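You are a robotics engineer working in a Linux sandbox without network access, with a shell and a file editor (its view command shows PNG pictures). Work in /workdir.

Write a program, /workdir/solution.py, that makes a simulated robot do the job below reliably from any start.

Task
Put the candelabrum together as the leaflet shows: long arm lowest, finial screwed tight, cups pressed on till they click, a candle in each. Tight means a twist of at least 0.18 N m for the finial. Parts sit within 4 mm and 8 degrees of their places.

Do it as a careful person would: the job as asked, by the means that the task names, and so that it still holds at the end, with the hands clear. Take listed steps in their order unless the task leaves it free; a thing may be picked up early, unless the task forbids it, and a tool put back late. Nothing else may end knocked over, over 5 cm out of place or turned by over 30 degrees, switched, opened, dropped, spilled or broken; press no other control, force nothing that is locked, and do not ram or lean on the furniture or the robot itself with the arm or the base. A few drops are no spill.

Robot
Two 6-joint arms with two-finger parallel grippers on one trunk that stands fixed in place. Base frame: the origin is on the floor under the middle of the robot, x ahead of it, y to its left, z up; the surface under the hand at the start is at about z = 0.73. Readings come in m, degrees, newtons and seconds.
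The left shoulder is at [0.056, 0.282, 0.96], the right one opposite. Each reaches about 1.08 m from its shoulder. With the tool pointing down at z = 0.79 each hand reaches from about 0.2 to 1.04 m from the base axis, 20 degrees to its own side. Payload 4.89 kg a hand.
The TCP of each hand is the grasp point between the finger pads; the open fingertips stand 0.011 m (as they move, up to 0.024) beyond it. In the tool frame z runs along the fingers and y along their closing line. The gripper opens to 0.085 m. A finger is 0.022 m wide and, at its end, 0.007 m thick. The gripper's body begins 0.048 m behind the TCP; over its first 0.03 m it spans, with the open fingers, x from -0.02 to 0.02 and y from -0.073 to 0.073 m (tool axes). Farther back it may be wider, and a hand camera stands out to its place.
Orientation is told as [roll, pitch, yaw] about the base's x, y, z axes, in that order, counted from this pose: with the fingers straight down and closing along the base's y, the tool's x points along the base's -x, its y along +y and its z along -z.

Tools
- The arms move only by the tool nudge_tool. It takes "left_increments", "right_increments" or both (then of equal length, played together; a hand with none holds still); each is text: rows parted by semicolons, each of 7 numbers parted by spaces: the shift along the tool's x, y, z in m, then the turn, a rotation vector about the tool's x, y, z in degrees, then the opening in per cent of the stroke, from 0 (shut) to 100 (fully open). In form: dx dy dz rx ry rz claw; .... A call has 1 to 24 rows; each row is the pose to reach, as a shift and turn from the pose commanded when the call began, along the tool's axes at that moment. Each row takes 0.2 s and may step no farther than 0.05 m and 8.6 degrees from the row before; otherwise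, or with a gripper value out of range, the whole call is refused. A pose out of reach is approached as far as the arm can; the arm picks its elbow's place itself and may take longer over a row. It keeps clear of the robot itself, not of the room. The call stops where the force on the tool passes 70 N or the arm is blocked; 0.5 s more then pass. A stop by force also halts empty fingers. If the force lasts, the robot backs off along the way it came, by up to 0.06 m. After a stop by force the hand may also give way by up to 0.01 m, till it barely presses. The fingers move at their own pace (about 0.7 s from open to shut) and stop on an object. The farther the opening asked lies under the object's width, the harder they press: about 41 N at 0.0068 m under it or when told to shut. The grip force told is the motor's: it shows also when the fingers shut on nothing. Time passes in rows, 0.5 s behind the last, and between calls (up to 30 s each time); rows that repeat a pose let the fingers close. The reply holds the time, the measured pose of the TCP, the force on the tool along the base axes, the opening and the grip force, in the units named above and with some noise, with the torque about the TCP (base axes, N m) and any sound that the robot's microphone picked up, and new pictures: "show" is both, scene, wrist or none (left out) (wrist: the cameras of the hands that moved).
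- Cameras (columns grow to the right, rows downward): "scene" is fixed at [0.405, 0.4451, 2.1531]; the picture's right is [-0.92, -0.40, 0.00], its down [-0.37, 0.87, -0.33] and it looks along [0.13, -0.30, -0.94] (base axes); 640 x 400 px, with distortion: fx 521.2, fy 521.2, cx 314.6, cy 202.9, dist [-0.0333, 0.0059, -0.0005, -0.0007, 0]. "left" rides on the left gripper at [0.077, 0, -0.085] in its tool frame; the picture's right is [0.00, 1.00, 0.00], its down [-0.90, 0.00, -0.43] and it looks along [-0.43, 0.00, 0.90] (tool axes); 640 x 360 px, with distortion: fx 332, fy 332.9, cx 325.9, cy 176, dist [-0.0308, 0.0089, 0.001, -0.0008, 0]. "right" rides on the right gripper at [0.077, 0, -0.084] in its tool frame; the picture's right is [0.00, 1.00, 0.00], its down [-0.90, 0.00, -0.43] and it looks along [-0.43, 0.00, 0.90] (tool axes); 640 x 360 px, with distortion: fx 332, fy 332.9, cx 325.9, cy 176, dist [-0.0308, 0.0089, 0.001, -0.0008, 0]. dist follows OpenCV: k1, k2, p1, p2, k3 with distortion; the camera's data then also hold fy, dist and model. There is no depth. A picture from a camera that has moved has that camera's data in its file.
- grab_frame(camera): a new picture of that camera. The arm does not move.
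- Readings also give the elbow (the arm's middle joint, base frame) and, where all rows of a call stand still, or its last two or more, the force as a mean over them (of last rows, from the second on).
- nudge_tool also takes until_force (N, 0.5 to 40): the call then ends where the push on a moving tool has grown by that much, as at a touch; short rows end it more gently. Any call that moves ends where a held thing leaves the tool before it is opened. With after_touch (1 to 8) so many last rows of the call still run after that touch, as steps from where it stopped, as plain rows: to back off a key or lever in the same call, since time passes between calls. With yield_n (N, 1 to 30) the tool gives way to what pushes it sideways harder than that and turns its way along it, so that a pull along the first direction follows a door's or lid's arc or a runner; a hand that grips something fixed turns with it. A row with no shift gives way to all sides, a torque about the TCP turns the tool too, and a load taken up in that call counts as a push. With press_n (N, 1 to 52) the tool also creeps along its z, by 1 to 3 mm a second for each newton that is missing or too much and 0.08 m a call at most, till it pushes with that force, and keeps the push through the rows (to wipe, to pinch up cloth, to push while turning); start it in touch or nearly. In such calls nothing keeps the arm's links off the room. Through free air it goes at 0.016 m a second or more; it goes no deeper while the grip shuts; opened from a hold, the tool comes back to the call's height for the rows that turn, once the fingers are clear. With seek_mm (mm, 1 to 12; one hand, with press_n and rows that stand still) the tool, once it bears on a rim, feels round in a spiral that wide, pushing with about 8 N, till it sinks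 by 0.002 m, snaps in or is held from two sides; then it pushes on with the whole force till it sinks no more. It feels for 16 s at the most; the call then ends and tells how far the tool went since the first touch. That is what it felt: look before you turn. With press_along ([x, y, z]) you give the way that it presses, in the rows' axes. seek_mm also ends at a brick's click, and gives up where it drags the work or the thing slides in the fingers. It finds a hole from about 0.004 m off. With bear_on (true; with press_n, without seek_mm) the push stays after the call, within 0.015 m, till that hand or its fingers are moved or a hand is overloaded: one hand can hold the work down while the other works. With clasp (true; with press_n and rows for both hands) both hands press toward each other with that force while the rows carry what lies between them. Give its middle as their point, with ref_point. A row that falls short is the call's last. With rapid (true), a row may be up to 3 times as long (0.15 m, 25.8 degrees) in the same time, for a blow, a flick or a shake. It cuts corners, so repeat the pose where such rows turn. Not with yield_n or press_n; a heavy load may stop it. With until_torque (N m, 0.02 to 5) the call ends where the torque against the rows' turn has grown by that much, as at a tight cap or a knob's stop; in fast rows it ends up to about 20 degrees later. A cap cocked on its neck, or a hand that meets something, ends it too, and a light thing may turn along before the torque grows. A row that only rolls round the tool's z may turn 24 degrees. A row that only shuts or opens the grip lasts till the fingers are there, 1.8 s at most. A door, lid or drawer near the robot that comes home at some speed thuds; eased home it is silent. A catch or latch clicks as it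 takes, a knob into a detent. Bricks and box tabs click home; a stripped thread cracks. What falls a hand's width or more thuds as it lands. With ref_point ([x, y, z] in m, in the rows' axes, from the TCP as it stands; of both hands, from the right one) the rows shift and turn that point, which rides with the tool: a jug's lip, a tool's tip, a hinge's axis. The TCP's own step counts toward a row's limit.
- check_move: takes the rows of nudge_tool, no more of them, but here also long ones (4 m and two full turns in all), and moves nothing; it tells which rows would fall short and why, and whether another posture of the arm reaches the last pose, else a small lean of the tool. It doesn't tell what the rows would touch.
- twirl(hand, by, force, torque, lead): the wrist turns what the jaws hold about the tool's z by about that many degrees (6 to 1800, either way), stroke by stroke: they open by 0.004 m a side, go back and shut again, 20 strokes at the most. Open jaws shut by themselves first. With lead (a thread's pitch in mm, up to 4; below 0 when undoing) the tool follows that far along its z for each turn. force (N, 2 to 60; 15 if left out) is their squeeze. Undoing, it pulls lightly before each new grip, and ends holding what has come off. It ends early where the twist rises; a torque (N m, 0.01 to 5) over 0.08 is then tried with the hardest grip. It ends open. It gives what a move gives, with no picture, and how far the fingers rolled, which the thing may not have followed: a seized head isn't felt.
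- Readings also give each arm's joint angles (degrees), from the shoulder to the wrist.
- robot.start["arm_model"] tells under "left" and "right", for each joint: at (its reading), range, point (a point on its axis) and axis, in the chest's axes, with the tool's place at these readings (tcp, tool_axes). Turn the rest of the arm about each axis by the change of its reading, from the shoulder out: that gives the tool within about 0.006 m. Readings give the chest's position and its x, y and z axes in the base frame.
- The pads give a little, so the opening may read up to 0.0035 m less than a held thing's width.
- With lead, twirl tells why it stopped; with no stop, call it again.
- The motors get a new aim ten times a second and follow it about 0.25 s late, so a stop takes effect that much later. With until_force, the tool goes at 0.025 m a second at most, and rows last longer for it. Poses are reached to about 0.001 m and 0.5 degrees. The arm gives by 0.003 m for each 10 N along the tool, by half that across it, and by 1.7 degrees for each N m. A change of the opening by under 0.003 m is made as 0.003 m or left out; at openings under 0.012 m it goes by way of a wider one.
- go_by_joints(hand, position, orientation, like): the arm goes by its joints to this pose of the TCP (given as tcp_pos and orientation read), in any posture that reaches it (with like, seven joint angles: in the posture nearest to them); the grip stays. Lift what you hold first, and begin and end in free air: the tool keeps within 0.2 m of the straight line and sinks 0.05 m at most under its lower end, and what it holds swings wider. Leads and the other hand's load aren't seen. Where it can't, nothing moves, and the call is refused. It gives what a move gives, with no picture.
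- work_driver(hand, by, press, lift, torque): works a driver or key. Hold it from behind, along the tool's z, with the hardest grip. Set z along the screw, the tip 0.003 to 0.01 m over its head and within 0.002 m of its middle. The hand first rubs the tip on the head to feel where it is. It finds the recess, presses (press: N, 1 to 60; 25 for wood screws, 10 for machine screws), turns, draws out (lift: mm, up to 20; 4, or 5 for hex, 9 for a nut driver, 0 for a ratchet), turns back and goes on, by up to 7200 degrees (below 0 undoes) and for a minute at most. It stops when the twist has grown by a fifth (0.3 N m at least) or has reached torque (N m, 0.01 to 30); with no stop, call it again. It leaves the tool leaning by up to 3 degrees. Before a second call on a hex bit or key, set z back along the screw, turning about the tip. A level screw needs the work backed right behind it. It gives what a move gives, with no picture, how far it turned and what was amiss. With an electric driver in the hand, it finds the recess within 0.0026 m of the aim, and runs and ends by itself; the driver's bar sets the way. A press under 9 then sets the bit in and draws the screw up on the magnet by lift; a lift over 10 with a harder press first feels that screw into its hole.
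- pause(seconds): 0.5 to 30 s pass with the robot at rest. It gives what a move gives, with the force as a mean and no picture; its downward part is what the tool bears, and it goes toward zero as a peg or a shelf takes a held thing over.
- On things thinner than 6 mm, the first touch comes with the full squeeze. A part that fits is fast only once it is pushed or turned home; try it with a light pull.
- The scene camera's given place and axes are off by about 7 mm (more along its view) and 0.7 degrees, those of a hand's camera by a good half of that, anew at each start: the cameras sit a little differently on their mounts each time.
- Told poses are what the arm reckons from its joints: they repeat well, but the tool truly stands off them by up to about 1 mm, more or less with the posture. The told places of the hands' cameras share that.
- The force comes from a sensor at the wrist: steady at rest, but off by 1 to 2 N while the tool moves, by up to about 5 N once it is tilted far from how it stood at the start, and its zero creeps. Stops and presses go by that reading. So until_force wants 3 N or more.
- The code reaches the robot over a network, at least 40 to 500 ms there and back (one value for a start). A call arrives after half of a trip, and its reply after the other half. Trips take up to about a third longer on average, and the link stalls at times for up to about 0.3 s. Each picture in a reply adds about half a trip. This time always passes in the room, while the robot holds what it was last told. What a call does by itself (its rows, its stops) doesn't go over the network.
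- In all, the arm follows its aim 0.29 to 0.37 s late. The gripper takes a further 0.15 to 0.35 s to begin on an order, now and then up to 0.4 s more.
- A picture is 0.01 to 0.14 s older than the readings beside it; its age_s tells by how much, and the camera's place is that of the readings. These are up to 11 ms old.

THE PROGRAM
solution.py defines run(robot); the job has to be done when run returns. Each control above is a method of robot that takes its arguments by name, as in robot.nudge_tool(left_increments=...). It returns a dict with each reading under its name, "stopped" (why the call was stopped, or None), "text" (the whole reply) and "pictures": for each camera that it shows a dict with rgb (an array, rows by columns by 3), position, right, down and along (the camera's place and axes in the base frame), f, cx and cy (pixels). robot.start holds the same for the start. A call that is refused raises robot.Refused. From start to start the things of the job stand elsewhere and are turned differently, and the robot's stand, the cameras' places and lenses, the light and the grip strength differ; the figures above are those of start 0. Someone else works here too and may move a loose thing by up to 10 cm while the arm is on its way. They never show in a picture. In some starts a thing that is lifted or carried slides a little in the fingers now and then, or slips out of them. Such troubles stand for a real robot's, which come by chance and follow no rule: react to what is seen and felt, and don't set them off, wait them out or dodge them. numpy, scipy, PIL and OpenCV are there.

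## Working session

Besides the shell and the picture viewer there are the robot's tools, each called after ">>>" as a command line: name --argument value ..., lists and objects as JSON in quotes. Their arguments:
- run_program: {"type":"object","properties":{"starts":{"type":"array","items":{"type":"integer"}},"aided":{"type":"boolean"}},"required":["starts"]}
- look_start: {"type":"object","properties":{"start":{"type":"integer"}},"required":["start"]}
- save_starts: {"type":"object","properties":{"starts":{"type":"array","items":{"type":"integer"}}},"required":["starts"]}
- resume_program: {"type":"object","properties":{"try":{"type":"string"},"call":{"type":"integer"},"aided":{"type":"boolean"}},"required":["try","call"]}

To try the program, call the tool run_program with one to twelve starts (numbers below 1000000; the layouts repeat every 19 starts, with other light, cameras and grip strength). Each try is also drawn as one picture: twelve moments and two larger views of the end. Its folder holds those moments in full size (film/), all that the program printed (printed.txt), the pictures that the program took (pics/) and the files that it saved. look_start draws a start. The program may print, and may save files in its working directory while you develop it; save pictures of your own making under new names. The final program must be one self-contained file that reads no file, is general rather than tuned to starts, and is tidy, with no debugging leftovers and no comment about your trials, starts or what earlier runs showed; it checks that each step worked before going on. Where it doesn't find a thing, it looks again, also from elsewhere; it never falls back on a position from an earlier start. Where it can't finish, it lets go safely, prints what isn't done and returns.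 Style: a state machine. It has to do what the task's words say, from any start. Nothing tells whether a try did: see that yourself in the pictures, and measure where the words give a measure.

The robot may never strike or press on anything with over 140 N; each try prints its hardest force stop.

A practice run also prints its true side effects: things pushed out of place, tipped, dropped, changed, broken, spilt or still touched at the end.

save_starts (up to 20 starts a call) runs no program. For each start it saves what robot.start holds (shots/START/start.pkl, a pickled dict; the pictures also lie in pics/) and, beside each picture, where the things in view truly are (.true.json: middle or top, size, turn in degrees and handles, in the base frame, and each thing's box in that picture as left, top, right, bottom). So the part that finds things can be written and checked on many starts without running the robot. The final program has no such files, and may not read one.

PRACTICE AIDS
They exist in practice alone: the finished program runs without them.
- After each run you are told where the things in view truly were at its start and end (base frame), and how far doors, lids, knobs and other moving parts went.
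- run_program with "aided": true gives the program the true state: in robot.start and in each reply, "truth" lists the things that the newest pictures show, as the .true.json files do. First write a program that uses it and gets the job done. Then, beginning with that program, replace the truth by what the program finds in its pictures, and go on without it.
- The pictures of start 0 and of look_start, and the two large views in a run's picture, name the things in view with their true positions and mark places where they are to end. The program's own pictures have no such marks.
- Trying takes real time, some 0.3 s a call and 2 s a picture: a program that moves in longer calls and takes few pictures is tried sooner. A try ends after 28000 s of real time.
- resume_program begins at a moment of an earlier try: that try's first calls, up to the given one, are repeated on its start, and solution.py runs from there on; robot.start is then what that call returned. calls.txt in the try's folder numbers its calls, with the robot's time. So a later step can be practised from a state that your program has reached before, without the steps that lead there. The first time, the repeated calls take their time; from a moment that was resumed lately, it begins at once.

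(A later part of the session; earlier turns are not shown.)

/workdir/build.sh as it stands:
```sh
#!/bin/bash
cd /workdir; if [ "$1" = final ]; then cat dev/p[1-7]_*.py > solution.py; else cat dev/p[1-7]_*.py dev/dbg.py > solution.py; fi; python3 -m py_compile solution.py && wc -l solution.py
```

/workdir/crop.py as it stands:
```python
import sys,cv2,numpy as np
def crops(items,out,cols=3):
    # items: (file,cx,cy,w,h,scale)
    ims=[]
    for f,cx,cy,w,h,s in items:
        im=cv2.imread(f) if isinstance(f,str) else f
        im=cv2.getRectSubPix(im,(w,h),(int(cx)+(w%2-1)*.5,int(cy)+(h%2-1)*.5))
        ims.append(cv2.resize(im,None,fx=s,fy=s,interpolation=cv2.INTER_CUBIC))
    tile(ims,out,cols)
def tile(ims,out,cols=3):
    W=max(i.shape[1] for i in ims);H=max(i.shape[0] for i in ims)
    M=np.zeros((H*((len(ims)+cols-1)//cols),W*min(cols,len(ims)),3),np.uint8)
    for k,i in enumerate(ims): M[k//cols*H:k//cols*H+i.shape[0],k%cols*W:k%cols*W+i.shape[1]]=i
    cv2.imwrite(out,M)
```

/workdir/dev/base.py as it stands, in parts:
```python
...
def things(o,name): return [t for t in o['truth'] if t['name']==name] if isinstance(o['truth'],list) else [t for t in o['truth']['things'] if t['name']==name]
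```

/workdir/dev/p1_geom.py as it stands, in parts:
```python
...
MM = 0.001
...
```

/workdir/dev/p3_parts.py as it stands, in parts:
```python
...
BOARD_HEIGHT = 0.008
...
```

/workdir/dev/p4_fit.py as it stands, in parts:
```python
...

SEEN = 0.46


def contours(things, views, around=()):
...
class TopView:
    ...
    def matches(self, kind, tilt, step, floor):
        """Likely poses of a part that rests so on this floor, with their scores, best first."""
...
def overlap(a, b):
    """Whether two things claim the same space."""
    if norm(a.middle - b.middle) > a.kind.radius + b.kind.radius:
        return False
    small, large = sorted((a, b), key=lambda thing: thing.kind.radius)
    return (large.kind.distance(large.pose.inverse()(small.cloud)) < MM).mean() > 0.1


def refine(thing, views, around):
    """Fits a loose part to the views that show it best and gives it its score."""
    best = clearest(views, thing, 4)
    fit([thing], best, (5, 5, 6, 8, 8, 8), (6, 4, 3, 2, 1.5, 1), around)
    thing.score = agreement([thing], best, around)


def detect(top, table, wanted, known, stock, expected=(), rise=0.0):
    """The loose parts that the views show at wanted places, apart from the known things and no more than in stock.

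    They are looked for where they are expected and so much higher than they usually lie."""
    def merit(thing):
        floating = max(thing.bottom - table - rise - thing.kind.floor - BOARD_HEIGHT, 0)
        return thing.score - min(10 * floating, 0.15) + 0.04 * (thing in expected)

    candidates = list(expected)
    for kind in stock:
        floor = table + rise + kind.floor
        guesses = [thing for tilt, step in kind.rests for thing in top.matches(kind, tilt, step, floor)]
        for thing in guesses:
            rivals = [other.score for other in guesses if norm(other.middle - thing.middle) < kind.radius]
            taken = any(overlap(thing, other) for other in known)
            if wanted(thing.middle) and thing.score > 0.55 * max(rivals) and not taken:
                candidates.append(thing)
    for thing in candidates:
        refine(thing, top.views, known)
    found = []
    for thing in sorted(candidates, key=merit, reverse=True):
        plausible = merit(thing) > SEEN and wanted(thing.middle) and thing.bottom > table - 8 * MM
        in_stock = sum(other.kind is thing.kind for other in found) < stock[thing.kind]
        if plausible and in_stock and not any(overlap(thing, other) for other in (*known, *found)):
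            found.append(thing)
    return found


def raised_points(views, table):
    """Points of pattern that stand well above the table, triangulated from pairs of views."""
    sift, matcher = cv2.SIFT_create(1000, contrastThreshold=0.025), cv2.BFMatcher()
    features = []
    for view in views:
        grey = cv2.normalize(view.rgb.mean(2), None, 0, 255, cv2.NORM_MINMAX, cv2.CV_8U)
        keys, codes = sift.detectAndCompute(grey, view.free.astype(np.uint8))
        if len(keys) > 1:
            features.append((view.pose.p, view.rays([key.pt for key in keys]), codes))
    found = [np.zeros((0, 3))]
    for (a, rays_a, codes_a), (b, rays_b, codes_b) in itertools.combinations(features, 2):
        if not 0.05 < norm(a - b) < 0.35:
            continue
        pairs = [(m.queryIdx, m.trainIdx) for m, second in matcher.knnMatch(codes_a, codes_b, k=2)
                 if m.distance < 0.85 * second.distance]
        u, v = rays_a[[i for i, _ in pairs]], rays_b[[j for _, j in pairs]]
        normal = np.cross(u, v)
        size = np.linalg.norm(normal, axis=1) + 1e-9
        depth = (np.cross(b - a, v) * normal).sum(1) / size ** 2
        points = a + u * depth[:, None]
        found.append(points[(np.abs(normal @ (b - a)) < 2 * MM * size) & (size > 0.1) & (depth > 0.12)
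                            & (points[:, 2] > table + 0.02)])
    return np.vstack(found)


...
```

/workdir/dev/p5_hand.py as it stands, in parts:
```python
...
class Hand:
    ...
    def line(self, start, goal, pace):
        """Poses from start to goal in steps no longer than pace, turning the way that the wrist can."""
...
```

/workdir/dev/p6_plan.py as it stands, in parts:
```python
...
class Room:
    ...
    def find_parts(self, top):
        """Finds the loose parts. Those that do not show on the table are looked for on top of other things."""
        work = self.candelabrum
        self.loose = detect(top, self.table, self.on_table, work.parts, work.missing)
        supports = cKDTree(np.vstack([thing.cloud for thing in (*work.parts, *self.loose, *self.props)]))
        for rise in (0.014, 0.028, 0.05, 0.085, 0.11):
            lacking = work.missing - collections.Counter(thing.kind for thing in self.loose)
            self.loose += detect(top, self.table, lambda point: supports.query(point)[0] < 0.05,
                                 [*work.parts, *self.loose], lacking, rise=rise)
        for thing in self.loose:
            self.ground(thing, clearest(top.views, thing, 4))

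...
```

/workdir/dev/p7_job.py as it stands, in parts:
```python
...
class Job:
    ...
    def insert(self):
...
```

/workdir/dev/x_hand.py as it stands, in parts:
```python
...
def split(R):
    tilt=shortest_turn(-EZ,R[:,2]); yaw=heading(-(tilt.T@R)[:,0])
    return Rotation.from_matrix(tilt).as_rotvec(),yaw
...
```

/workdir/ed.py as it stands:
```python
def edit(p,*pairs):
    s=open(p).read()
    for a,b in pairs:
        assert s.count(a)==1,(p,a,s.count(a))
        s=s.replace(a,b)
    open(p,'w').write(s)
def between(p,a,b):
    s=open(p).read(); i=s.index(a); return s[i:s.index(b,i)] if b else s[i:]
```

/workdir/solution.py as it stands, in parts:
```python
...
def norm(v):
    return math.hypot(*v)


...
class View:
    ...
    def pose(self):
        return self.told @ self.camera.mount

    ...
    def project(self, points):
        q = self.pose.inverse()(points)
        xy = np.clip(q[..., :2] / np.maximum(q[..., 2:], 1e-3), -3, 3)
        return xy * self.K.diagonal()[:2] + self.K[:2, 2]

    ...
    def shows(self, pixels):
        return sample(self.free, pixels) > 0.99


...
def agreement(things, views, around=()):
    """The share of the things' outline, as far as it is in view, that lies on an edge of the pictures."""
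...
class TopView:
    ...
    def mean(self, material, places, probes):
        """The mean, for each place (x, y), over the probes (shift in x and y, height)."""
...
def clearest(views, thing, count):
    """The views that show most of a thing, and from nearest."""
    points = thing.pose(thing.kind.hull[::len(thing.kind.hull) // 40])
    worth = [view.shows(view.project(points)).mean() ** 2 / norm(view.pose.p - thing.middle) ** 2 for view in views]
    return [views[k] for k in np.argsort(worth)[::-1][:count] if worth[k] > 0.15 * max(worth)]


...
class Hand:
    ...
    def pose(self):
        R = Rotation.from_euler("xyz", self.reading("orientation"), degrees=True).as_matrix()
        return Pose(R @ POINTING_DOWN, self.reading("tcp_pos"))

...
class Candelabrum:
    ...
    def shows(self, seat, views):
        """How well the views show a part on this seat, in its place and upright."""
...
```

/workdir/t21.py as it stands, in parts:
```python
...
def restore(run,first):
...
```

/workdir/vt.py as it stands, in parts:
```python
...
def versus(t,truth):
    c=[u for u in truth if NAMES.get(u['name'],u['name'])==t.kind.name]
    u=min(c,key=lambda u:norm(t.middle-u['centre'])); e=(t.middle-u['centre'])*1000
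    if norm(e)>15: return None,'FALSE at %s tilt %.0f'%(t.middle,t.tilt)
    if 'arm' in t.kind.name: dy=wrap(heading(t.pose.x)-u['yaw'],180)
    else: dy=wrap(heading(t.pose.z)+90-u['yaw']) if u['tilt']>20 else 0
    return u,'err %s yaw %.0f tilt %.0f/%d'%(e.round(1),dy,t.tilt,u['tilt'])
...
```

```bash
cd /workdir && cat t21.py summ.sh ed.py dev/dbg.py dev/e19.py; cat dev/p3_parts.py
```

```text
# re-run a recorded survey offline: t21.py RUN FIRSTVIEW
from t14 import *
def restore(run,first):
    R=records(run); idx=list(range(first,first+18)); V=[view_of(R[k]) for k in idx]
    after=next((r for r in R[first:] if r['state']!='SURVEY'),R[min(first+24,len(R)-1)])
    for v in V:
        m=[r for r in R if r['side']==v.side][-1]['mount']; v.camera.mount=Pose(*m); v.mask_fingers()
    room=Room(); room.table=after['table']; C=room.candelabrum
    for n,Rm,p in after['parts']:
        seat=C.foot if n=='foot' else min((s for s in C.seats if s.kind is KINDS[n] and s.carrier.part),key=lambda s:norm(s.pose.p-p)); seat.part=Thing(KINDS[n],Pose(Rm,p))
    f=next(r for r in R if r['loose']); room.props=[Thing(PROPS[t.kind],t.pose) for t in map(thing_of,f['loose']) if t.kind in PROPS]
    top=TopView(V,room.CENTRE,room.HALF_SIZE); room.chart(top); room.leaflet=leaflet_points(V,room.table)
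    t0=time.time(); room.find_parts(top); truth=[u for v in V for u in v.truth]
    print(run,first,'%.0fs'%(time.time()-t0),'lack',{k.name:n for k,n in (C.missing-collections.Counter(t.kind for t in room.loose)).items()})
    return room,V,truth
if __name__=='__main__':
  for a in sys.argv[1:]:
    run,first=a.split(':'); room,V,truth=restore(run,int(first)); hands=[Hand(FL,x) for x in('left','right')]
    for t in room.loose:
        if t.kind is CUP or len(room.loose)<3 or not versus(t,truth)[0]:
            g=Planner(room,hands,t).transfer(t); print('  ',t.kind.name,'%.2f'%t.score,t.middle,versus(t,truth)[1],g and '%.1f %s open %.0f'%(g.cost,desc(g.pick),g.opening*1000))
#!/bin/bash
for d in /workdir/runs/$1*; do echo "$(basename $d): plans $(grep -c ^PLAN $d/log.txt) $(grep -E '^[A-Z]+ #' $d/log.txt | tail -1) | $(tail -1 $d/printed.txt | cut -c1-150)"; grep TROUBLE $d/log.txt | cut -c1-130 | head -${2:-6}; done
def edit(p,*pairs):
    s=open(p).read()
    for a,b in pairs:
        assert s.count(a)==1,(p,a,s.count(a))
        s=s.replace(a,b)
    open(p,'w').write(s)
def between(p,a,b):
    s=open(p).read(); i=s.index(a); return s[i:s.index(b,i)] if b else s[i:]


# ======== development hooks (not part of the final program)
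import pickle, time, traceback
np.set_printoptions(precision=4, suppress=True, linewidth=200)
DBG = dict(views=[], truth=[], job=None, n=0, state='', t0=time.time(), calls=0)
LOG = open('log.txt', 'w')
def log(*a): print(*a, file=LOG); LOG.flush()
def mmv(v): return '[' + ' '.join('%.1f' % (x * 1000) for x in v) + ']'
def desc(t): return '%s yaw %.0f lean %.0f' % (mmv(t.p), wrap(heading(t.y) - 90), math.degrees(math.asin(t.x[2])))
NAMES = {'candelabrum foot': 'foot', 'candle cup': 'cup', 'dinner candle': 'candle'}
def vs(t):
    c = [u for u in DBG['truth'] if NAMES.get(u['name'], u['name']) == t.kind.name]
    if not c: return ''
    u = min(c, key=lambda u: norm(t.middle - u['centre']))
    return 'err %s tilt %.0f/%d' % (mmv(t.middle - u['centre']), t.tilt, u['tilt']) + (' yaw %.1f' % wrap(heading(t.pose.x) - u['yaw'], 90) if t.kind.flanges or t.kind is FOOT else '')
def hook(cls, name):
    def deco(f):
        old = getattr(cls, name); setattr(cls, name, lambda self, *a, **k: f(old, self, *a, **k))
    return deco
@hook(Link, 'call')
def _(old, self, control, **k):
    r = old(self, control, **k); DBG['calls'] += 1
    if control == 'grab_frame': DBG['pic'] = r['pictures'][k['camera']]; DBG['truth'] = r.get('truth') or []
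    else:
        extra = [l[:150] for l in r['text'].split('\n') if l and not l.startswith(('left', 'right', 'chest', 'clock')) and 'changed by as much' not in l]
        if extra: log('   >> #%d' % DBG['calls'], control, extra)
    return r
@hook(Hand, 'look')
def _(old, self, *a):
    before = self.load
    v = old(self, *a); J = DBG['job']; v.n = len(DBG['views'])
    pk = lambda t: (t.kind.name, t.pose.R, t.pose.p)
    pic = dict(DBG['pic']); pic['rgb'] = cv2.imencode('.png', np.asarray(pic['rgb']))[1]
    rec = dict(n=v.n, state=DBG['state'], call=DBG['calls'], side=self.side, pic=pic, tool=(v.tool.R, v.tool.p), width=v.opening, mount=(self.camera.mount.R, self.camera.mount.p), truth=DBG['truth'],
               parts=[pk(t) for t in J.work.parts], loose=[pk(t) for t in J.room.loose], load=self.load and pk(self.carried), before=before and pk(before), table=J.room.table)
    DBG['views'].append(0)
    with open('views%d.pkl' % (v.n // 80), 'ab') as f: pickle.dump(rec, f)
    if self.load:
        s = before.pose.step_to(self.load.pose)
        log('   v%d load same %.2f score %.2f moved %s %.1f deg' % (v.n, DBG['same'], self.load.score, mmv(self.load.middle - before.middle), math.degrees(norm(s[3:]))), vs(self.carried))
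    return v
@hook(Hand, 'go')
def _(old, self, goal, pace, **k):
    r = old(self, goal, pace, **k)
    if k.get('until_force', 99) < 10 and (r or self.load): log('   touch' if r else '   NO touch', 'above goal %.1f' % ((self.pose.p[2] - goal.p[2]) * 1000), 'lat', mmv((self.pose.p - goal.p)[:2]), self.reading('force'))
    return r
@hook(Hand, 'unchanged')
def _(old, self, v):
    DBG['same'] = old(self, v); return DBG['same']
@hook(Hand, 'tighten')
def _(old, self, n):
    c = DBG['calls']; r = old(self, n); log('   twist held %.2f' % r, DBG['calls'] - c, 'calls'); return r
@hook(Candelabrum, 'follow')
def _(old, self, views, *a):
    p = self.foot.part.pose; r = old(self, views, *a)
    log('   v%d follow %.2f moved %s' % (views[-1].n, r, mmv(self.foot.part.pose.p - p.p)), vs(self.foot.part), *[vs(a.part)[-9:] for a in self.arms if a.part]); return r
@hook(Candelabrum, 'shows')
def _(old, self, seat, views):
    r = old(self, seat, views); log('   shows', seat.kind.name, 'on' if seat.part else 'EMPTY', '%.2f' % r, vs(seat.part) if seat.part and len(views) == 1 else ''); return r
@hook(Room, 'ground')
def _(old, self, thing, views):
    a = vs(thing); old(self, thing, views); log('   v%d seen' % views[-1].n, thing.kind.name, '%.2f' % thing.score, mmv(thing.middle), 'tilt %.0f' % thing.tilt, a, '->', vs(thing))
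for _s in State:
    def _f(old, self, _s=_s):
        DBG['job'] = self; DBG['state'] = _s.name
        if _s not in (State.CHOOSE, State.GRASP): log('%s #%d t=%.0f cpu=%.0f' % (_s.name, DBG['calls'], self.link.readings['clock'], time.process_time()))
        try: r = old(self)
        except Trouble as e: log('!! TROUBLE #%d v%d' % (DBG['calls'], len(DBG['views'])), _s.name, e); raise
        except Exception: log(traceback.format_exc()); raise
        if _s is State.SURVEY: log('   found', [(t.kind.name, round(float(t.score), 2), round(t.tilt)) for t in self.room.loose], 'table %.4f' % self.room.table, mmv(self.work.foot.part.pose.p))
        if _s is State.CHOOSE and r is State.APPROACH:
            t = self.transfer; log('PLAN', t.thing.kind.name, 'tilt %.0f' % t.thing.tilt, t.hand.side, 'cost %.1f' % t.cost, desc(t.pick), 'slant' * t.slanting, 'askew' * int(t.opening - t.thing.kind.width > SLACK + 1e-4), '->', 'seat ' + mmv(t.goal.pose.p) if isinstance(t.goal, Seat) else (mmv(t.goal.point), t.goal.heading))
        return r
    hook(Job, _s.name.lower())(_f)
@hook(Hand, 'play')
def _(old, self, poses, **k):
    try: return old(self, poses, **k)
    finally:
        if DBG['state'] == 'PRESS' and len(poses) == 3: log('     press', self.side, 'z %.1f aim %.1f' % (self.pose.p[2] * 1000, self.aim.p[2] * 1000), self.reading('mean force'))
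DROPS = {}
@hook(Job, 'carry')
def _(old, self):
    k = self.transfer.hand.load.kind.name; DBG['drop'] = 0
    if DROPS.get(k) and self.transfer.thing is not None:
        DBG['drop'] = DROPS[k].pop(0)
    try: return old(self)
    finally: DBG['drop'] = 0
@hook(Hand, 'go')
def _(old, self, goal, pace, **k):
    if DBG.get('drop') and self.load and norm(flat(goal.p - self.aim.p)) > 0.03:
        poses = self.line(self.aim, goal, pace); n = int(DBG['drop'] * len(poses)); DBG['drop'] = 0
        if n: old(self, poses[n - 1], pace)
        log('   FORCED DROP at', mmv(self.carried.middle)); self.opening = self.width + 0.008
        self.play(poses[n:n + 4])
    return old(self, goal, pace, **k)

RNG = np.random.default_rng()
def _some(n, k):
    h = np.zeros(n); h[RNG.choice(n, k, replace=False)] = RNG.uniform(0.03, 0.14, k); return list(h.round(3))
LIFTS = {'candle': _some(5, 3), 'drip pan': _some(4, 1), ['long arm', 'short arm'][int(RNG.integers(2))]: _some(1, 1)}
log('LIFTS', LIFTS)
@hook(Job, 'grasp')
def _(old, self):
    h = (LIFTS.get(self.transfer.thing.kind.name) or [0]).pop(0)
    DBG['lift'] = h and self.transfer.pick.p[2] + h
    return old(self)
@hook(Hand, 'go')
def _(old, self, goal, pace, **k):
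    z = DBG.get('lift')
    if z and self.load and DBG['state'] in ('GRASP', 'CARRY') and (goal.p[2] > z or norm(flat(goal.p - self.aim.p)) > 0.08):
        poses = self.line(self.aim, goal, pace); n = sum(p.p[2] < z - 0.02 for p in poses) * (goal.p[2] > z); DBG['lift'] = 0
        if n: old(self, poses[n - 1], pace)
        log('   FORCED DROP at', mmv(self.carried.middle)); self.opening = self.width + 0.006
        self.play([p.shifted(np.r_[RNG.normal(0, 0.002, 2), 0]) for p in poses[n:n + 3]])
    return old(self, goal, pace, **k)


# ---------------------------------------------------------------- the gripper and the parts

CAMERA_IN_TOOL = Pose(np.column_stack([EY, unit([-0.903, 0, -0.429]), unit([-0.429, 0, 0.903])]),
                      [0.078, 0, -0.085])
FULL_OPENING = 0.085


def fingertip(opening):
    """How far the fingertips stand beyond the TCP."""
    return math.sqrt(0.057 ** 2 - (opening / 2 - 0.0052) ** 2) - 0.0327


def fingertip_edge(opening, lean):
    """The middle between the fingertips' lowest points when the tool leans so, in the tool's frame."""
    return np.array([-0.0105 * np.sign(lean), 0, fingertip(opening)])


@functools.lru_cache(maxsize=None)
def gripper_shape(opening_mm):
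    """The gripper with its camera and the wrist, in the tool's frame."""
    half, tip = opening_mm / 2, fingertip(opening_mm * MM) / MM
    shape = Shape("black", spacing=12)
    finger = [(11, half, half + 7, tip - 38, tip),
              (9, half + 6, half + 14, tip - 38, tip - 5),
              (15, half, half + 18, tip - 48, tip - 34),
              (15, half, half + 36, tip - 58, tip - 41),
              (20, 0.4 * half + 5, half / 2 + 55, -56, tip - 56),
              (20, 0, 73, -82, -48)]
    for side, (x, y0, y1, z0, z1) in itertools.product((-1, 1), finger):
        shape.box((-x, side * y0, z0), (x, side * y1, z1))
    shape.box((-16, -44, -104), (16, 44, -82)).box((-58, -17, -120), (-31, 17, -83))
    shape.box((62, -17, -117), (100, 17, -83)).box((36, -7, -130), (70, 7, -103))
    return shape.lathe([(65, -300), (65, -195), (40, -175), (40, -103)]).done()


def pad_shape(opening_mm):
    """The finger pads, with only those edges that stand against the room."""
    half, tip = opening_mm / 2 + 0.15, fingertip(opening_mm * MM) / MM - 0.15
    shape = Shape("black")
    for side in (-1, 1):
        shape.box((-11.1, side * half, tip - 37), (11.1, side * (half + 6.6), tip))
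    shape.edges = []
    for y in (-half, half):
        shape.line((-7, y, tip), (7, y, tip)).line((-11.1, y, tip - 4), (-11.1, y, tip - 30))
    return shape.done()


class Kind:
    """A sort of part. Its frame has z along its axis and the origin in its bottom face. Sizes are given in mm.

    rests: the ways it may lie, each a tilt about its y axis and the step of the headings to try.
    floor: how high over the table it is likely to lie.
    width, squeeze: its width between the fingers, and the opening that is asked for to hold it.
    holds: the grips, best first, each a height on its axis, how far the fingertips reach past that point and,
        where it is another, the width there.
    rights: the tilt from which it comes to stand upright when it is let go."""

    def __init__(self, name, pieces, rests=(), floor=4, width=0, squeeze=0, holds=(), rights=10):
        self.name, self.pieces, self.rests, self.rights = name, [p.done() for p in pieces], rests, rights
        self.floor, self.width, self.squeeze = floor * MM, width * MM, squeeze * MM
        self.holds = np.array([(*hold, width)[:3] for hold in holds]) * MM
        self.flanges = []
        self.hull = np.vstack([piece.hull for piece in self.pieces])
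        low, high = self.hull.min(0), self.hull.max(0)
        self.middle, self.radius = (low + high) / 2, norm(high - low) / 2

    @property
    def round(self):
        return not self.flanges

    @property
    def can_lie(self):
        return any(tilt == 90 for tilt, _ in self.rests)

    def distance(self, points):
        return np.min([piece.distance(points) for piece in self.pieces], axis=0)

    def resting(self, tilt, yaw, point):
        """Such a part, tilted toward this heading, with its middle over the point and its bottom level with it."""
        thing = Thing(self, Pose(turn(EZ, yaw) @ turn(EY, tilt)))
        return Thing(self, thing.pose.shifted(point - flat(thing.middle) - EZ * thing.bottom))

    def cloud(self):
        """Points all over the part."""
        low, high = self.hull.min(0), self.hull.max(0)
        grid = lattice(*(np.linspace(a, b, round((b - a) / (5 * MM)) + 1) for a, b in zip(low, high)))
        return np.vstack([grid[self.distance(grid) < 0.5 * MM], self.hull[::4]])


class Thing:
    """A part and where it is."""

    def __init__(self, kind, pose, score=0.0):
        self.kind, self.pose, self.score = kind, pose, score

    @property
    def middle(self):
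        return self.pose(self.kind.middle)

    @property
    def cloud(self):
        return self.pose(self.kind.cloud)

    @property
    def bottom(self):
        return float(self.pose(self.kind.hull)[:, 2].min())

    @property
    def tilt(self):
        return angle_between(self.pose.z, EZ)

    @property
    def upright(self):
        return self.tilt < 25

    def held_by(self, tool):
        """The part in the frame of a tool that shuts on it: the pads bring it to their middle and square."""
        pose = tool.inverse() @ self.pose
        if self.kind.round:
            squared = shortest_turn(pose.z, pose.z * [1, 0, 1])
        else:
            squared = shortest_turn(pose.y, pose.y * [0, 1, 0])
        along = pose.z @ (EZ * fingertip(self.kind.width) - pose.p)
        contact = pose.p + along * pose.z
        return Thing(self.kind, pose.turned(squared, contact).shifted(-EY * contact[1]))


def arm_kind(name, span, height):
    """A cross arm: a hub with a square hole and two rods that bend up to a flange and a peg."""
    shape = Shape().box((-15.7, -15.7, 0), (15.7, 15.7, 14)).square(6.9, 6.9, 14)
    for side in (-1, 1):
        bend = [(side * (span - 11.3 * (1 - math.sin(t))), 0, 7 + 11.3 * (1 - math.cos(t)))
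                for t in np.radians([0, 30, 60, 90])]
        shape.tube([(side * 15.7, 0, 7), *bend, (side * span, 0, height - 22)], 4.4)
        shape.lathe([(6.3, height - 22), (11, height - 16), (11, height - 12), (3.9, height - 12),
                     (3.9, height - 1), (2.9, height)], side * span, creases=(2, 5))
    kind = Kind(name, [shape], [(0, 3), (12, 3)], width=32, holds=[(7, 5), (7, 2), (7, -1), (7, -3)])
    kind.flanges = [np.array([side * span, 0, height - 12]) * MM for side in (-1, 1)]
    return kind


FOOT = Kind("foot", [
    Shape("black").lathe([(65.3, 0), (65.8, 22), (59, 25.4)], creases=(1, 2)),
    Shape().lathe([(29.6, 25), (28.1, 30), (11, 37), (9, 43), (13.4, 50), (13.4, 53), (9, 60), (17.1, 66),
                   (17.1, 70.2)], creases=(1, 8))
    .box((-5.75, -5.75, 70), (5.75, 5.75, 97.5)).lathe([(3.9, 97.5), (3.9, 109), (3.1, 110)], creases=(2,))])
SHANK = Shape().box((-5.75, -5.75, 70), (5.75, 5.75, 97.5)).done()
LONG_ARM = arm_kind("long arm", 105, 46)
SHORT_ARM = arm_kind("short arm", 68, 56)
FINIAL = Kind("finial", [
    Shape().lathe([(10.7, 0), (14.1, 4.5), (14.1, 15.6), (5.3, 23), (7.5, 29.5), (2.2, 41)])],
    [(0, 360), (90, 15), (113, 15)], width=28, holds=[(15, 11), (15, 7), (16, 4.5)], rights=20)
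PAN = Kind("drip pan", [
    Shape(detail=1.3).lathe([(14, 0), (22.7, 3), (22.7, 7)], creases=(0, 2)).ring((0, 0, 0), 4.6)
    .ring((0, 0, 2.1), 13.2, Shape.SUNK).ring((0, 0, 2.1), 4.6, Shape.SUNK)],
    [(0, 360), (180, 360)], floor=12, width=45, squeeze=30, holds=[(5, 11), (5, 7)], rights=98)
CUP = Kind("cup", [
    Shape().lathe([(9.4, 0), (9.4, 12), (14.4, 16), (14.4, 36)], creases=(0, 3))
    .ring((0, 0, 36), 12).ring((0, 0, 0), 4.6)],
    [(0, 360), (90, 15), (72, 15), (180, 360)], width=28.6,
    holds=[(28, 12), (28, 7), (28, 4.5), (20, 7), (-2, 6, 18.8)])
CANDLE = Kind("candle", [
    Shape("wax").lathe([(10.2, 0), (10.2, 30), (10.2, 50), (10.2, 70), (10.2, 89), (2.9, 99.5)])],
    [(0, 360), (90, 6)], width=20.2, squeeze=17, holds=[(62, 7), (80, 7), (38, 7), (14, 7), (50, 1.5)], rights=5)
PROPS = {CANDLE: Kind("candle holder", [Shape().lathe([(17, 0), (17, 25)])]),
         PAN: Kind("pan stand", [Shape().lathe([(11, -10), (11, 0), (4, 0), (4, 6)])])}
BOARD_HEIGHT = 0.008
LEAFLET_WIDTH, LEAFLET_HEIGHT = 0.42, 0.275
```

```bash
cd /workdir && cat > t22.py <<'EOF'
# raised finds: per-view agreement
from t21 import *
import solution as S
_d=S.detect
def det(top,table,wanted,known,stock,expected=(),rise=0.0,**k):
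    r=_d(top,table,wanted,known,stock,expected,rise,**k)
    for t in r:
        if rise:
            truth=[u for v in top.views for u in v.truth]
            pts=t.pose(t.kind.hull[::len(t.kind.hull)//40])
            vv=[(norm(v.pose.p-t.middle),v.shows(v.project(pts)).mean(),agreement([t],[v],known)) for v in top.views]
            print('  RAISED',rise,t.kind.name,'%.2f'%t.score,t.middle,'tilt %.0f'%t.tilt,versus(t,truth)[1],'n',len(clearest(top.views,t,4)),[('%.2f/%.1f/%.2f'%x) for x in sorted(vv) if x[1]>0.5])
    return r
S.detect=det
for a in sys.argv[1:]:
    run,first=a.split(':'); room,V,truth=restore(run,int(first))
EOF
./build.sh; export OMP_NUM_THREADS=1; (python3 t22.py 028_start360:110 028_start360:141 028_start360:167 028_start360:246 027_start344:253 027_start344:277 > /tmp/a.txt 2>&1 &) ; python3 t22.py 028_start361:272 028_start361:298 028_start361:348 028_start361:420 027_start328:158 027_start328:180 2>&1 | cut -c1-300; sleep 5; cut -c1-300 /tmp/a.txt
```

```text
2212 solution.py
028_start361 272 15s lack {}
028_start361 298 19s lack {'candle': 1}
028_start361 348 19s lack {'candle': 1}
028_start361 420 19s lack {'candle': 1}
027_start328 158 23s lack {'cup': 1}
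027_start328 180 20s lack {'cup': 1}
028_start360 110 12s lack {}
028_start360 141 12s lack {}
028_start360 167 12s lack {}
028_start360 246 15s lack {}
027_start344 253 9s lack {}
027_start344 277 9s lack {}
```

```bash
cd /workdir && head -20 t14.py; echo ----; cat vt.py
```

```text
from vt import *
class FL: readings={'chest position':[0,0,.96],**{s+'_orientation':[0,0,0] for s in('left','right')},'left_tcp_pos':[.42,.55,1.08],'right_tcp_pos':[.42,-.55,1.08],'left_grip_width':.085,'right_grip_width':.085}
def desc(tool): return '%s yaw %.0f lean %.0f'%(tool.p,heading(tool.y)-90,math.degrees(math.asin(tool.x[2])))
def world(s):
    f=f'/tmp/world{s}.pkl'; room=Room()
    if not os.path.exists(f):
        V,cams,truth,foot=loadcal(s); sv=[v for v in V if v.tag=='survey']
        foot.pose=Pose(turn(EZ,90+wrap(heading(foot.pose.x)-90,90)),foot.pose.p)
        top=TopView(sv,room.CENTRE,room.HALF_SIZE); room.chart(top)
        found=detect(top,.73,room.on_table,[foot],STOCK)
        print(s,[(t.kind.name,round(t.score,2),versus(t,truth)[1]) for t in found if not versus(t,truth)[0] or t.score<.55],len(found))
        pickle.dump((room.maps,leaflet_points(sv,.73),(foot.pose.R,foot.pose.p),[(t.kind.name,t.pose.R,t.pose.p,t.score) for t in found]),open(f,'wb'))
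    room.maps,room.leaflet,fp,L=pickle.load(open(f,'rb')); K={k.name:k for k in LOOSE_KINDS}
    room.candelabrum.foot.part=Thing(FOOT,Pose(*fp)); room.loose=[Thing(K[n],Pose(R,p),sc) for n,R,p,sc in L]
    room.props=[Thing(PROPS[t.kind],t.pose) for t in room.loose if t.kind in PROPS]
    return room
if __name__=='__main__':
  verbose='-v' in sys.argv
  for s in map(int,[a for a in sys.argv[1:] if a!='-v']):
    room=world(s); hands=[Hand(FL,x) for x in('left','right')]; C=room.candelabrum; T0=time.time(); line=[]
----
# offline helpers
import pickle,glob,os,sys,json,time
for f in sorted(glob.glob('/workdir/dev/p[1-7]_*.py')): exec(compile(open(f).read(),f,'exec'))
from crop import tile
np.set_printoptions(precision=3,suppress=True,linewidth=200)
STARTS=[int(f.split('start')[1].split('/')[0]) for f in sorted(glob.glob('/workdir/runs/01[45]_*/data.pkl'))]
def load(start):
    data,truth=pickle.load(open(glob.glob(f'/workdir/runs/01[45]_start{start}/data.pkl')[0],'rb'))
    cams={s:Camera() for s in('left','right')}; V=[]
    for tag,side,p,R,pos,w in data:
        v=View(p,cams[side],Pose(R,pos),w); v.tag=tag; v.side=side; V.append(v)
    return V,cams,truth
def rpy(r,p,y): return Rotation.from_euler('xyz',[r,p,y],degrees=True).as_matrix()@POINTING_DOWN
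def snap(run,tag,hand,cam=None):
    p,truth,last=pickle.load(open(glob.glob(f'/workdir/runs/{run:03d}_*/snap_{tag}.pkl')[0],'rb'))
    v=View(p,cam or Camera(),Pose(rpy(*last[hand+'_orientation']),last[hand+'_tcp_pos']),min(.085,last[hand+'_grip_width'])); v.side=hand; v.truth=truth
    return v
def bgr(v): return np.ascontiguousarray(np.clip(v.rgb,0,255).astype(np.uint8)[...,::-1])
def grey(m): return cv2.cvtColor((np.clip(m,0,1)*255).astype(np.uint8),cv2.COLOR_GRAY2BGR)
def overlay(v,things,size=450,pad=15,whole=False):
    cs=[Contour(s,t.pose,v,[(o,u.pose) for u in things for o in u.kind.pieces if o is not s]) for t in things for s in t.kind.pieces]
    P=np.vstack([c.pixels for c in cs]+[np.zeros((0,2))])
    if len(P)==0: whole=True
    if whole: lo,hi=np.zeros(2,int),np.array(v.size)
    else: lo=np.maximum(P.min(0)-pad,0).astype(int); hi=np.minimum(P.max(0)+pad,v.size).astype(int)
    scale=size/max(hi-lo)
    im=cv2.resize(bgr(v)[lo[1]:hi[1],lo[0]:hi[0]],None,fx=scale,fy=scale,interpolation=cv2.INTER_CUBIC)
    for c in cs:
        for p,o in zip(c.pixels,c.outline):
            q=((p-lo+0.5)*scale-0.5)*16
            cv2.circle(im,(int(q[0]),int(q[1])),14,(0,255,0) if o else (255,255,0),-1,cv2.LINE_AA,4)
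    return im
NAMES={'candelabrum foot':'foot','candle cup':'cup','dinner candle':'candle'}
def loadcal(s):
    res=pickle.load(open('/workdir/mounts.pkl','rb')); V,cams,truth=load(s)
    for side in cams:
        R,p,fp=res[s,side]; cams[side].mount=Pose(R,p); cams[side].calibrated=True
    for v in V: v.mask_fingers()
    f=[t for t in truth if t['name']=='candelabrum foot'][0]
    return V,cams,truth,Thing(FOOT,Pose(turn(EZ,f['yaw']),(res[s,'left'][2]+res[s,'right'][2])/2))
def versus(t,truth):
    c=[u for u in truth if NAMES.get(u['name'],u['name'])==t.kind.name]
    u=min(c,key=lambda u:norm(t.middle-u['centre'])); e=(t.middle-u['centre'])*1000
    if norm(e)>15: return None,'FALSE at %s tilt %.0f'%(t.middle,t.tilt)
    if 'arm' in t.kind.name: dy=wrap(heading(t.pose.x)-u['yaw'],180)
    else: dy=wrap(heading(t.pose.z)+90-u['yaw']) if u['tilt']>20 else 0
    return u,'err %s yaw %.0f tilt %.0f/%d'%(e.round(1),dy,t.tilt,u['tilt'])
LOOSE_KINDS=(LONG_ARM, SHORT_ARM, PAN, CUP, FINIAL, CANDLE); STOCK=Candelabrum().missing
KINDS={k.name:k for k in (FOOT,*LOOSE_KINDS)}
def records(run):
    out=[]
    for name in sorted(glob.glob(f'/workdir/runs/{run}*/views*.pkl')):
        f=open(name,'rb')
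        while True:
            try: out.append(pickle.load(f))
            except Exception: break
    return out
def thing_of(r): return r and Thing(KINDS[r[0]],Pose(r[1],r[2]))
def view_of(r):
    c=Camera(); c.mount=Pose(*r['mount']); c.calibrated=True
    p=dict(r['pic']); p['rgb']=cv2.imdecode(p['rgb'],1)
    v=View(p,c,Pose(*r['tool']),r['width']); v.truth=r['truth']; v.parts=[thing_of(t) for t in r['parts']]; v.loose=[thing_of(t) for t in r['loose']]
    v.load=thing_of(r['load']); v.before=thing_of(r['before']); v.n=r['n']; v.side=r['side']; v.table=r['table']
    return v
```

```bash
cd /workdir && sed -i 's/import solution as S/import vt as S/' t22.py; export OMP_NUM_THREADS=1; (python3 t22.py 028_start360:110 028_start360:141 028_start360:167 028_start360:246 027_start344:253 027_start344:277 > /tmp/a.txt 2>&1 &) ; python3 t22.py 028_start361:272 028_start361:298 028_start361:348 028_start361:420 2>&1 | cut -c1-300; sleep 20; cut -c1-300 /tmp/a.txt
```

```text
  RAISED 0.085 candle 0.78 [0.836 0.117 0.869] tilt 0 FALSE at [0.836 0.117 0.869] tilt 0 n 2 ['0.29/1.0/0.81', '0.41/0.6/0.38']
028_start361 272 17s lack {}
028_start361 298 21s lack {'candle': 1}
  RAISED 0.085 candle 0.77 [0.836 0.116 0.869] tilt 1 FALSE at [0.836 0.116 0.869] tilt 1 n 2 ['0.29/1.0/0.79', '0.41/0.6/0.39']
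028_start361 348 19s lack {'candle': 1}
  RAISED 0.085 candle 0.68 [0.836 0.116 0.87 ] tilt 2 FALSE at [0.836 0.116 0.87 ] tilt 2 n 2 ['0.29/1.0/0.77', '0.41/0.6/0.15']
028_start361 420 21s lack {'candle': 1}
  RAISED 0.028 drip pan 0.52 [0.522 0.179 0.767] tilt 10 FALSE at [0.522 0.179 0.767] tilt 10 n 4 ['0.38/1.0/0.88', '0.40/1.0/0.47', '0.43/1.0/0.35', '0.44/1.0/0.37', '0.45/1.0/0.34']
028_start360 110 13s lack {}
  RAISED 0.028 drip pan 0.53 [0.52  0.174 0.769] tilt 9 FALSE at [0.52  0.174 0.769] tilt 9 n 4 ['0.37/0.6/0.23', '0.37/0.6/0.38', '0.40/1.0/0.47', '0.41/1.0/0.86', '0.42/0.6/0.32', '0.45/1.0/0.43', '0.50/1.0/0.26']
028_start360 141 13s lack {}
  RAISED 0.028 drip pan 0.57 [0.527 0.179 0.763] tilt 175 err [ 0.2 -0.6 11.8] yaw 0 tilt 175/0 n 4 ['0.36/1.0/0.72', '0.41/1.0/0.45', '0.41/1.0/0.55', '0.45/1.0/0.53', '0.49/1.0/0.29', '0.55/1.0/0.27', '0.58/0.7/0.39']
028_start360 167 12s lack {}
  RAISED 0.11 drip pan 0.48 [ 0.75  -0.185  0.85 ] tilt 13 err [-3.3  2.5 13.2] yaw 0 tilt 13/0 n 4 ['0.29/1.0/0.76', '0.34/1.0/0.40', '0.41/1.0/0.25', '0.44/1.0/0.20', '0.49/0.6/0.25']
028_start360 246 15s lack {}
  RAISED 0.028 candle 0.82 [ 0.672 -0.066  0.808] tilt 0 err [-0.3 -0.4  2.1] yaw 0 tilt 0/0 n 4 ['0.33/1.0/0.88', '0.37/1.0/0.75', '0.38/1.0/0.64', '0.41/0.8/0.39', '0.44/1.0/0.83', '0.48/1.0/0.70', '0.51/0.7/0.53']
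027_start344 253 9s lack {}
  RAISED 0.028 candle 0.73 [ 0.671 -0.066  0.807] tilt 0 err [-0.8  0.1  1.4] yaw 0 tilt 0/0 n 4 ['0.33/1.0/0.76', '0.35/1.0/0.84', '0.36/1.0/0.54', '0.38/1.0/0.24', '0.39/1.0/0.71', '0.41/0.6/0.53', '0.42/1.0/0.70', '0.44/1.0/0.75', '0.44/1.0/0.63', '0.48/0.7/0.44']
027_start344 277 9s lack {}
```

```bash
cd /workdir && cat > /tmp/e.py <<'EOF'
import sys; sys.path.insert(0,'/workdir')
from ed import *
p='/workdir/dev/p4_fit.py'
edit(p,(between(p,'def detect(','def raised_points'),'''def confirmed(thing, views, around):
    """Whether two views each show the thing well. In one view alone it may be another part in the same line."""
    return sum(agreement([thing], [view], around) > 0.58 for view in clearest(views, thing, 8)) > 1


def detect(top, table, wanted, known, stock, expected=(), rise=0.0):
    """The loose parts that the views show at wanted places, apart from the known things and no more than in stock.

    They are looked for where they are expected too. With a rise, they lie or lean so much higher than is usual."""
    def merit(thing):
        floating = max(thing.bottom - table - rise - thing.kind.floor - BOARD_HEIGHT, 0)
        return thing.score - min(10 * floating, 0.15) + 0.04 * (thing in expected)

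    candidates = list(expected)
    for kind in stock:
        floor = table + rise + kind.floor
        rests = kind.rests + (LEANING if rise and kind.round else [])
        guesses = [thing for tilt, step in rests for thing in top.matches(kind, tilt, step, floor)]
        for thing in guesses:
            rivals = [other.score for other in guesses if norm(other.middle - thing.middle) < kind.radius]
            taken = any(overlap(thing, other) for other in known)
            if wanted(thing.middle) and thing.score > 0.55 * max(rivals) and not taken:
                candidates.append(thing)
    for thing in candidates:
        refine(thing, top.views, known)
    found = []
    for thing in sorted(candidates, key=merit, reverse=True):
        plausible = merit(thing) > SEEN and wanted(thing.middle) and thing.bottom > table - 8 * MM
        in_stock = sum(other.kind is thing.kind for other in found) < stock[thing.kind]
        if (plausible and in_stock and not any(overlap(thing, other) for other in (*known, *found))
                and (not rise or confirmed(thing, top.views, known))):
            found.append(thing)
    return found


'''),('SEEN = 0.46\n','SEEN = 0.46\nLEANING = [(30, 20), (65, 10), (115, 10)]\n'))
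edit('/workdir/dev/p6_plan.py',('for rise in (0.014, 0.028, 0.05, 0.085, 0.11):','for rise in (0.002, 0.014, 0.028, 0.05, 0.085, 0.11):'),
('Those that do not show on the table are looked for on top of other things.','Those that do not show on the table are looked for on or against other things.'))
EOF
python3 /tmp/e.py; export OMP_NUM_THREADS=1; (python3 t22.py 028_start360:110 028_start360:141 028_start360:167 028_start360:246 027_start344:253 027_start344:277 027_start328:158 027_start328:180 > /tmp/a.txt 2>&1 ; echo done >> /tmp/a.txt) & python3 t22.py 028_start361:272 028_start361:298 028_start361:324 028_start361:348 028_start361:374 028_start361:420 2>&1 | cut -c1-300; wait; cut -c1-300 /tmp/a.txt
```

```text
  RAISED 0.002 candle 0.66 [ 0.718 -0.321  0.79 ] tilt 34 err [-4.8 -0.5 -7.7] yaw -178 tilt 34/33 n 4 ['0.35/1.0/0.74', '0.41/1.0/0.58', '0.44/1.0/0.58', '0.44/1.0/0.63', '0.49/0.5/0.53', '0.52/1.0/0.55', '0.54/1.0/0.52']
028_start361 272 12s lack {}
  RAISED 0.002 candle 0.65 [ 0.719 -0.321  0.793] tilt 33 err [-3.5 -0.5 -5.4] yaw -178 tilt 33/33 n 4 ['0.37/1.0/0.54', '0.38/1.0/0.60', '0.40/1.0/0.71', '0.50/1.0/0.67', '0.52/0.8/0.53', '0.54/1.0/0.39', '0.60/0.6/0.45']
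028_start361 298 10s lack {}
  RAISED 0.014 candle 0.68 [ 0.725 -0.31   0.797] tilt 40 err [ 0.9 -0.4  1. ] yaw -159 tilt 40/40 n 4 ['0.34/1.0/0.67', '0.39/1.0/0.67', '0.39/1.0/0.68', '0.42/1.0/0.63', '0.43/1.0/0.74', '0.46/1.0/0.65', '0.49/1.0/0.61', '0.60/0.6/0.62']
  RAISED 0.014 candle 0.60 [ 0.738 -0.327  0.799] tilt 28 err [ 1.3 -0.5 -0.4] yaw 14 tilt 28/28 n 4 ['0.34/1.0/0.52', '0.38/1.0/0.61', '0.39/1.0/0.59', '0.43/0.9/0.52', '0.43/1.0/0.59', '0.47/1.0/0.49', '0.50/1.0/0.50', '0.53/0.5/0.55']
028_start361 324 15s lack {}
  RAISED 0.014 candle 0.71 [ 0.725 -0.311  0.797] tilt 40 err [ 0.9 -0.5  0.9] yaw -159 tilt 40/40 n 4 ['0.35/1.0/0.66', '0.37/0.5/0.54', '0.41/1.0/0.74', '0.43/1.0/0.70', '0.44/1.0/0.64', '0.52/0.8/0.57', '0.54/0.8/0.63']
  RAISED 0.014 candle 0.63 [ 0.738 -0.327  0.8  ] tilt 28 err [ 0.6 -0.6  1. ] yaw 15 tilt 28/28 n 4 ['0.34/1.0/0.65', '0.38/0.5/0.32', '0.41/1.0/0.58', '0.43/1.0/0.63', '0.44/1.0/0.56', '0.49/0.8/0.45', '0.53/1.0/0.38', '0.55/1.0/0.55']
028_start361 348 18s lack {}
  RAISED 0.014 candle 0.72 [ 0.725 -0.31   0.797] tilt 39 err [ 1.2 -0.2  0.7] yaw -159 tilt 39/40 n 4 ['0.36/1.0/0.65', '0.38/1.0/0.72', '0.40/1.0/0.71', '0.49/1.0/0.73', '0.52/0.7/0.51', '0.53/1.0/0.54', '0.59/0.8/0.57']
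  RAISED 0.014 candle 0.58 [ 0.737 -0.327  0.801] tilt 27 err [ 0.3 -0.8  1.7] yaw 11 tilt 27/28 n 4 ['0.36/1.0/0.59', '0.38/1.0/0.52', '0.41/1.0/0.54', '0.51/1.0/0.54', '0.53/1.0/0.60', '0.54/1.0/0.52', '0.60/0.6/0.50']
028_start361 374 14s lack {}
  RAISED 0.014 candle 0.71 [ 0.725 -0.31   0.797] tilt 40 err [ 1.  -0.5  0.8] yaw -159 tilt 40/40 n 4 ['0.34/1.0/0.67', '0.37/0.5/0.51', '0.41/1.0/0.73', '0.43/1.0/0.68', '0.44/1.0/0.66', '0.52/0.8/0.58', '0.54/0.8/0.61']
  RAISED 0.028 candle 0.81 [ 0.738 -0.327  0.8  ] tilt 28 err [ 1.  -0.8  0.8] yaw 15 tilt 28/28 n 4 ['0.34/1.0/0.79', '0.38/0.5/0.49', '0.41/1.0/0.71', '0.43/1.0/0.78', '0.44/1.0/0.76', '0.49/0.8/0.47', '0.53/1.0/0.53', '0.55/1.0/0.81']
028_start361 420 21s lack {}
028_start360 110 38s lack {'drip pan': 1}
028_start360 141 38s lack {'drip pan': 1}
028_start360 167 36s lack {'drip pan': 1}
028_start360 246 33s lack {'drip pan': 1}
  RAISED 0.028 candle 0.82 [ 0.672 -0.066  0.808] tilt 0 err [-0.3 -0.4  2.1] yaw 0 tilt 0/0 n 4 ['0.33/1.0/0.88', '0.37/1.0/0.75', '0.38/1.0/0.64', '0.41/0.8/0.39', '0.44/1.0/0.83', '0.48/1.0/0.70', '0.51/0.7/0.53']
027_start344 253 16s lack {}
  RAISED 0.028 candle 0.73 [ 0.671 -0.066  0.807] tilt 0 err [-0.8  0.1  1.4] yaw 0 tilt 0/0 n 4 ['0.33/1.0/0.76', '0.35/1.0/0.84', '0.36/1.0/0.54', '0.38/1.0/0.24', '0.39/1.0/0.71', '0.41/0.6/0.53', '0.42/1.0/0.70', '0.44/1.0/0.75', '0.44/1.0/0.63', '0.48/0.7/0.44']
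027_start344 277 15s lack {}
027_start328 158 47s lack {'cup': 1}
027_start328 180 40s lack {'cup': 1}
done
```

```bash
cd /workdir && sed -i 's/> 0.58 for view/> 0.54 for view/' dev/p4_fit.py && cat mkresume.py; grep -nE "TROUBLE|FORCED|^SURVEY|^PLAN candle" runs/028_start361/log.txt | cut -c1-150
```

```text
# usage: mkresume.py RUN CALL  -> prints a snippet that restores what the job knew at that call
from vt import *
R=[r for r in records(sys.argv[1]) if r['call']<=int(sys.argv[2])]
L=lambda a:np.round(a,6).tolist()
mounts={r['side']:(L(r['mount'][0]),L(r['mount'][1])) for r in R}
r=R[-1]
print('''

RESUME = %r
@hook(Job, '__init__')
def _(old, self, robot):
    old(self, robot); DBG['job'] = self; K = {k.name: k for k in (FOOT, LONG_ARM, SHORT_ARM, FINIAL, PAN, CUP, CANDLE)}
    for h in self.hands:
        h.camera.mount = Pose(*RESUME['mounts'][h.side]); h.camera.calibrated = True; h.opening = h.width
    self.room.table = RESUME['table']
    self.room.loose = [Thing(K[n], Pose(R, p)) for n, R, p in RESUME['loose']]
    for n, R, p in RESUME['parts']:
        seat = self.work.foot if n == 'foot' else min((s for s in self.work.seats if s.kind is K[n] and s.carrier.part), key=lambda s: norm(s.pose.p - p))
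        seat.part = Thing(K[n], Pose(R, p))
        if n == 'finial' or n == 'cup': seat.fast = norm(seat.pose.p - p) < 0.0009 + 0.003 * (n == 'finial')
'''%dict(mounts=mounts,table=float(r['table']),parts=[(n,L(a),L(b)) for n,a,b in r['parts']],loose=[(n,L(a),L(b)) for n,a,b in r['loose']]))
2:SURVEY #0 t=0 cpu=1
25:   FORCED DROP at [714.8 281.5 832.4]
26:!! TROUBLE #170 v42 CARRY the long arm slipped out of the left hand
28:SURVEY #173 t=308 cpu=72
134:   FORCED DROP at [562.2 336.7 822.6]
135:!! TROUBLE #639 v124 CARRY the drip pan slipped out of the left hand
137:SURVEY #642 t=1244 cpu=187
387:PLAN candle tilt 0 right cost 2.4 [581.8 -320.3 817.1] yaw 0 lean -12   -> seat [825.3 -3.3 877.4]
401:PLAN candle tilt 0 right cost 3.5 [635.4 -320.3 816.0] yaw 0 lean -24   -> seat [806.3 120.9 852.8]
407:   FORCED DROP at [643.2 -320.5 858.0]
408:!! TROUBLE #1432 v237 CARRY the candle slipped out of the right hand
410:SURVEY #1435 t=2486 cpu=269
432:PLAN candle tilt 0 right cost 3.7 [635.7 -320.6 816.0] yaw 0 lean -24   -> seat [806.6 120.7 852.7]
446:PLAN candle tilt 0 right cost 1.3 [699.7 -320.4 817.5] yaw 0 lean 0   -> seat [722.1 -71.0 852.5]
452:   FORCED DROP at [699.5 -320.7 886.4]
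454:!! TROUBLE #1587 v272 CARRY the candle slipped out of the right hand
456:SURVEY #1590 t=2732 cpu=296
477:PLAN candle tilt 0 right cost 1.5 [760.0 -320.6 817.5] yaw 0 lean 0   -> seat [720.7 -71.0 852.7]
479:!! TROUBLE #1683 v298 APPROACH the candle is not where it was
481:SURVEY #1686 t=2911 cpu=333
501:PLAN candle tilt 0 right cost 1.7 [760.9 -320.2 817.5] yaw -45 lean 0   -> seat [720.6 -70.8 852.7]
507:   FORCED DROP at [758.9 -319.8 859.2]
508:!! TROUBLE #1792 v324 CARRY the candle slipped out of the right hand
510:SURVEY #1795 t=3113 cpu=369
529:!! TROUBLE #1880 v348 CHOOSE no candle is in sight
531:SURVEY #1880 t=3250 cpu=404
551:PLAN candle tilt 1 left cost 5.2 [836.2 116.2 916.5] yaw -15 lean 1   -> seat [720.7 -71.0 852.9]
553:!! TROUBLE #1975 v374 APPROACH the candle is not where it was
555:SURVEY #1978 t=3466 cpu=443
574:!! TROUBLE #2060 v396 CHOOSE no candle is in sight
576:SURVEY #2060 t=3598 cpu=476
595:!! TROUBLE #2145 v420 CHOOSE no candle is in sight
597:SURVEY #2145 t=3757 cpu=512
617:PLAN candle tilt 2 left cost 11.3 [836.4 114.5 917.5] yaw 150 lean -1   -> seat [720.7 -71.0 852.7]
619:!! TROUBLE #2240 v446 APPROACH the candle is not where it was
621:SURVEY #2243 t=3979 cpu=555
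641:PLAN candle tilt 82 right cost 26.1 [765.8 -325.0 786.7] yaw -22 lean 48  askew -> ('[660.0 -440.0 730.4]', None)
644:PLAN candle tilt 3 right cost 1.6 [758.8 -321.8 814.5] yaw -45 lean 3   -> seat [720.8 -71.1 852.6]
646:!! TROUBLE #2341 v472 APPROACH the candle is not where it was
```

```bash
cd /workdir && python3 mkresume.py 028_start361 1795 > dev/r.py && ./build.sh && cat dev/r.py >> solution.py && sed -n 1790,1798p runs/028_start361/calls.txt | cut -c1-120
```

```text
2220 solution.py
1790 3104.5 s pause
1791 3104.7 s grab_frame
1792 3107.8 s nudge_tool
1793 3108.9 s nudge_tool
1794 3110.3 s nudge_tool
1795 3112.8 s nudge_tool
1796 3114.7 s nudge_tool
1797 3117.8 s nudge_tool
1798 3118.9 s nudge_tool
```

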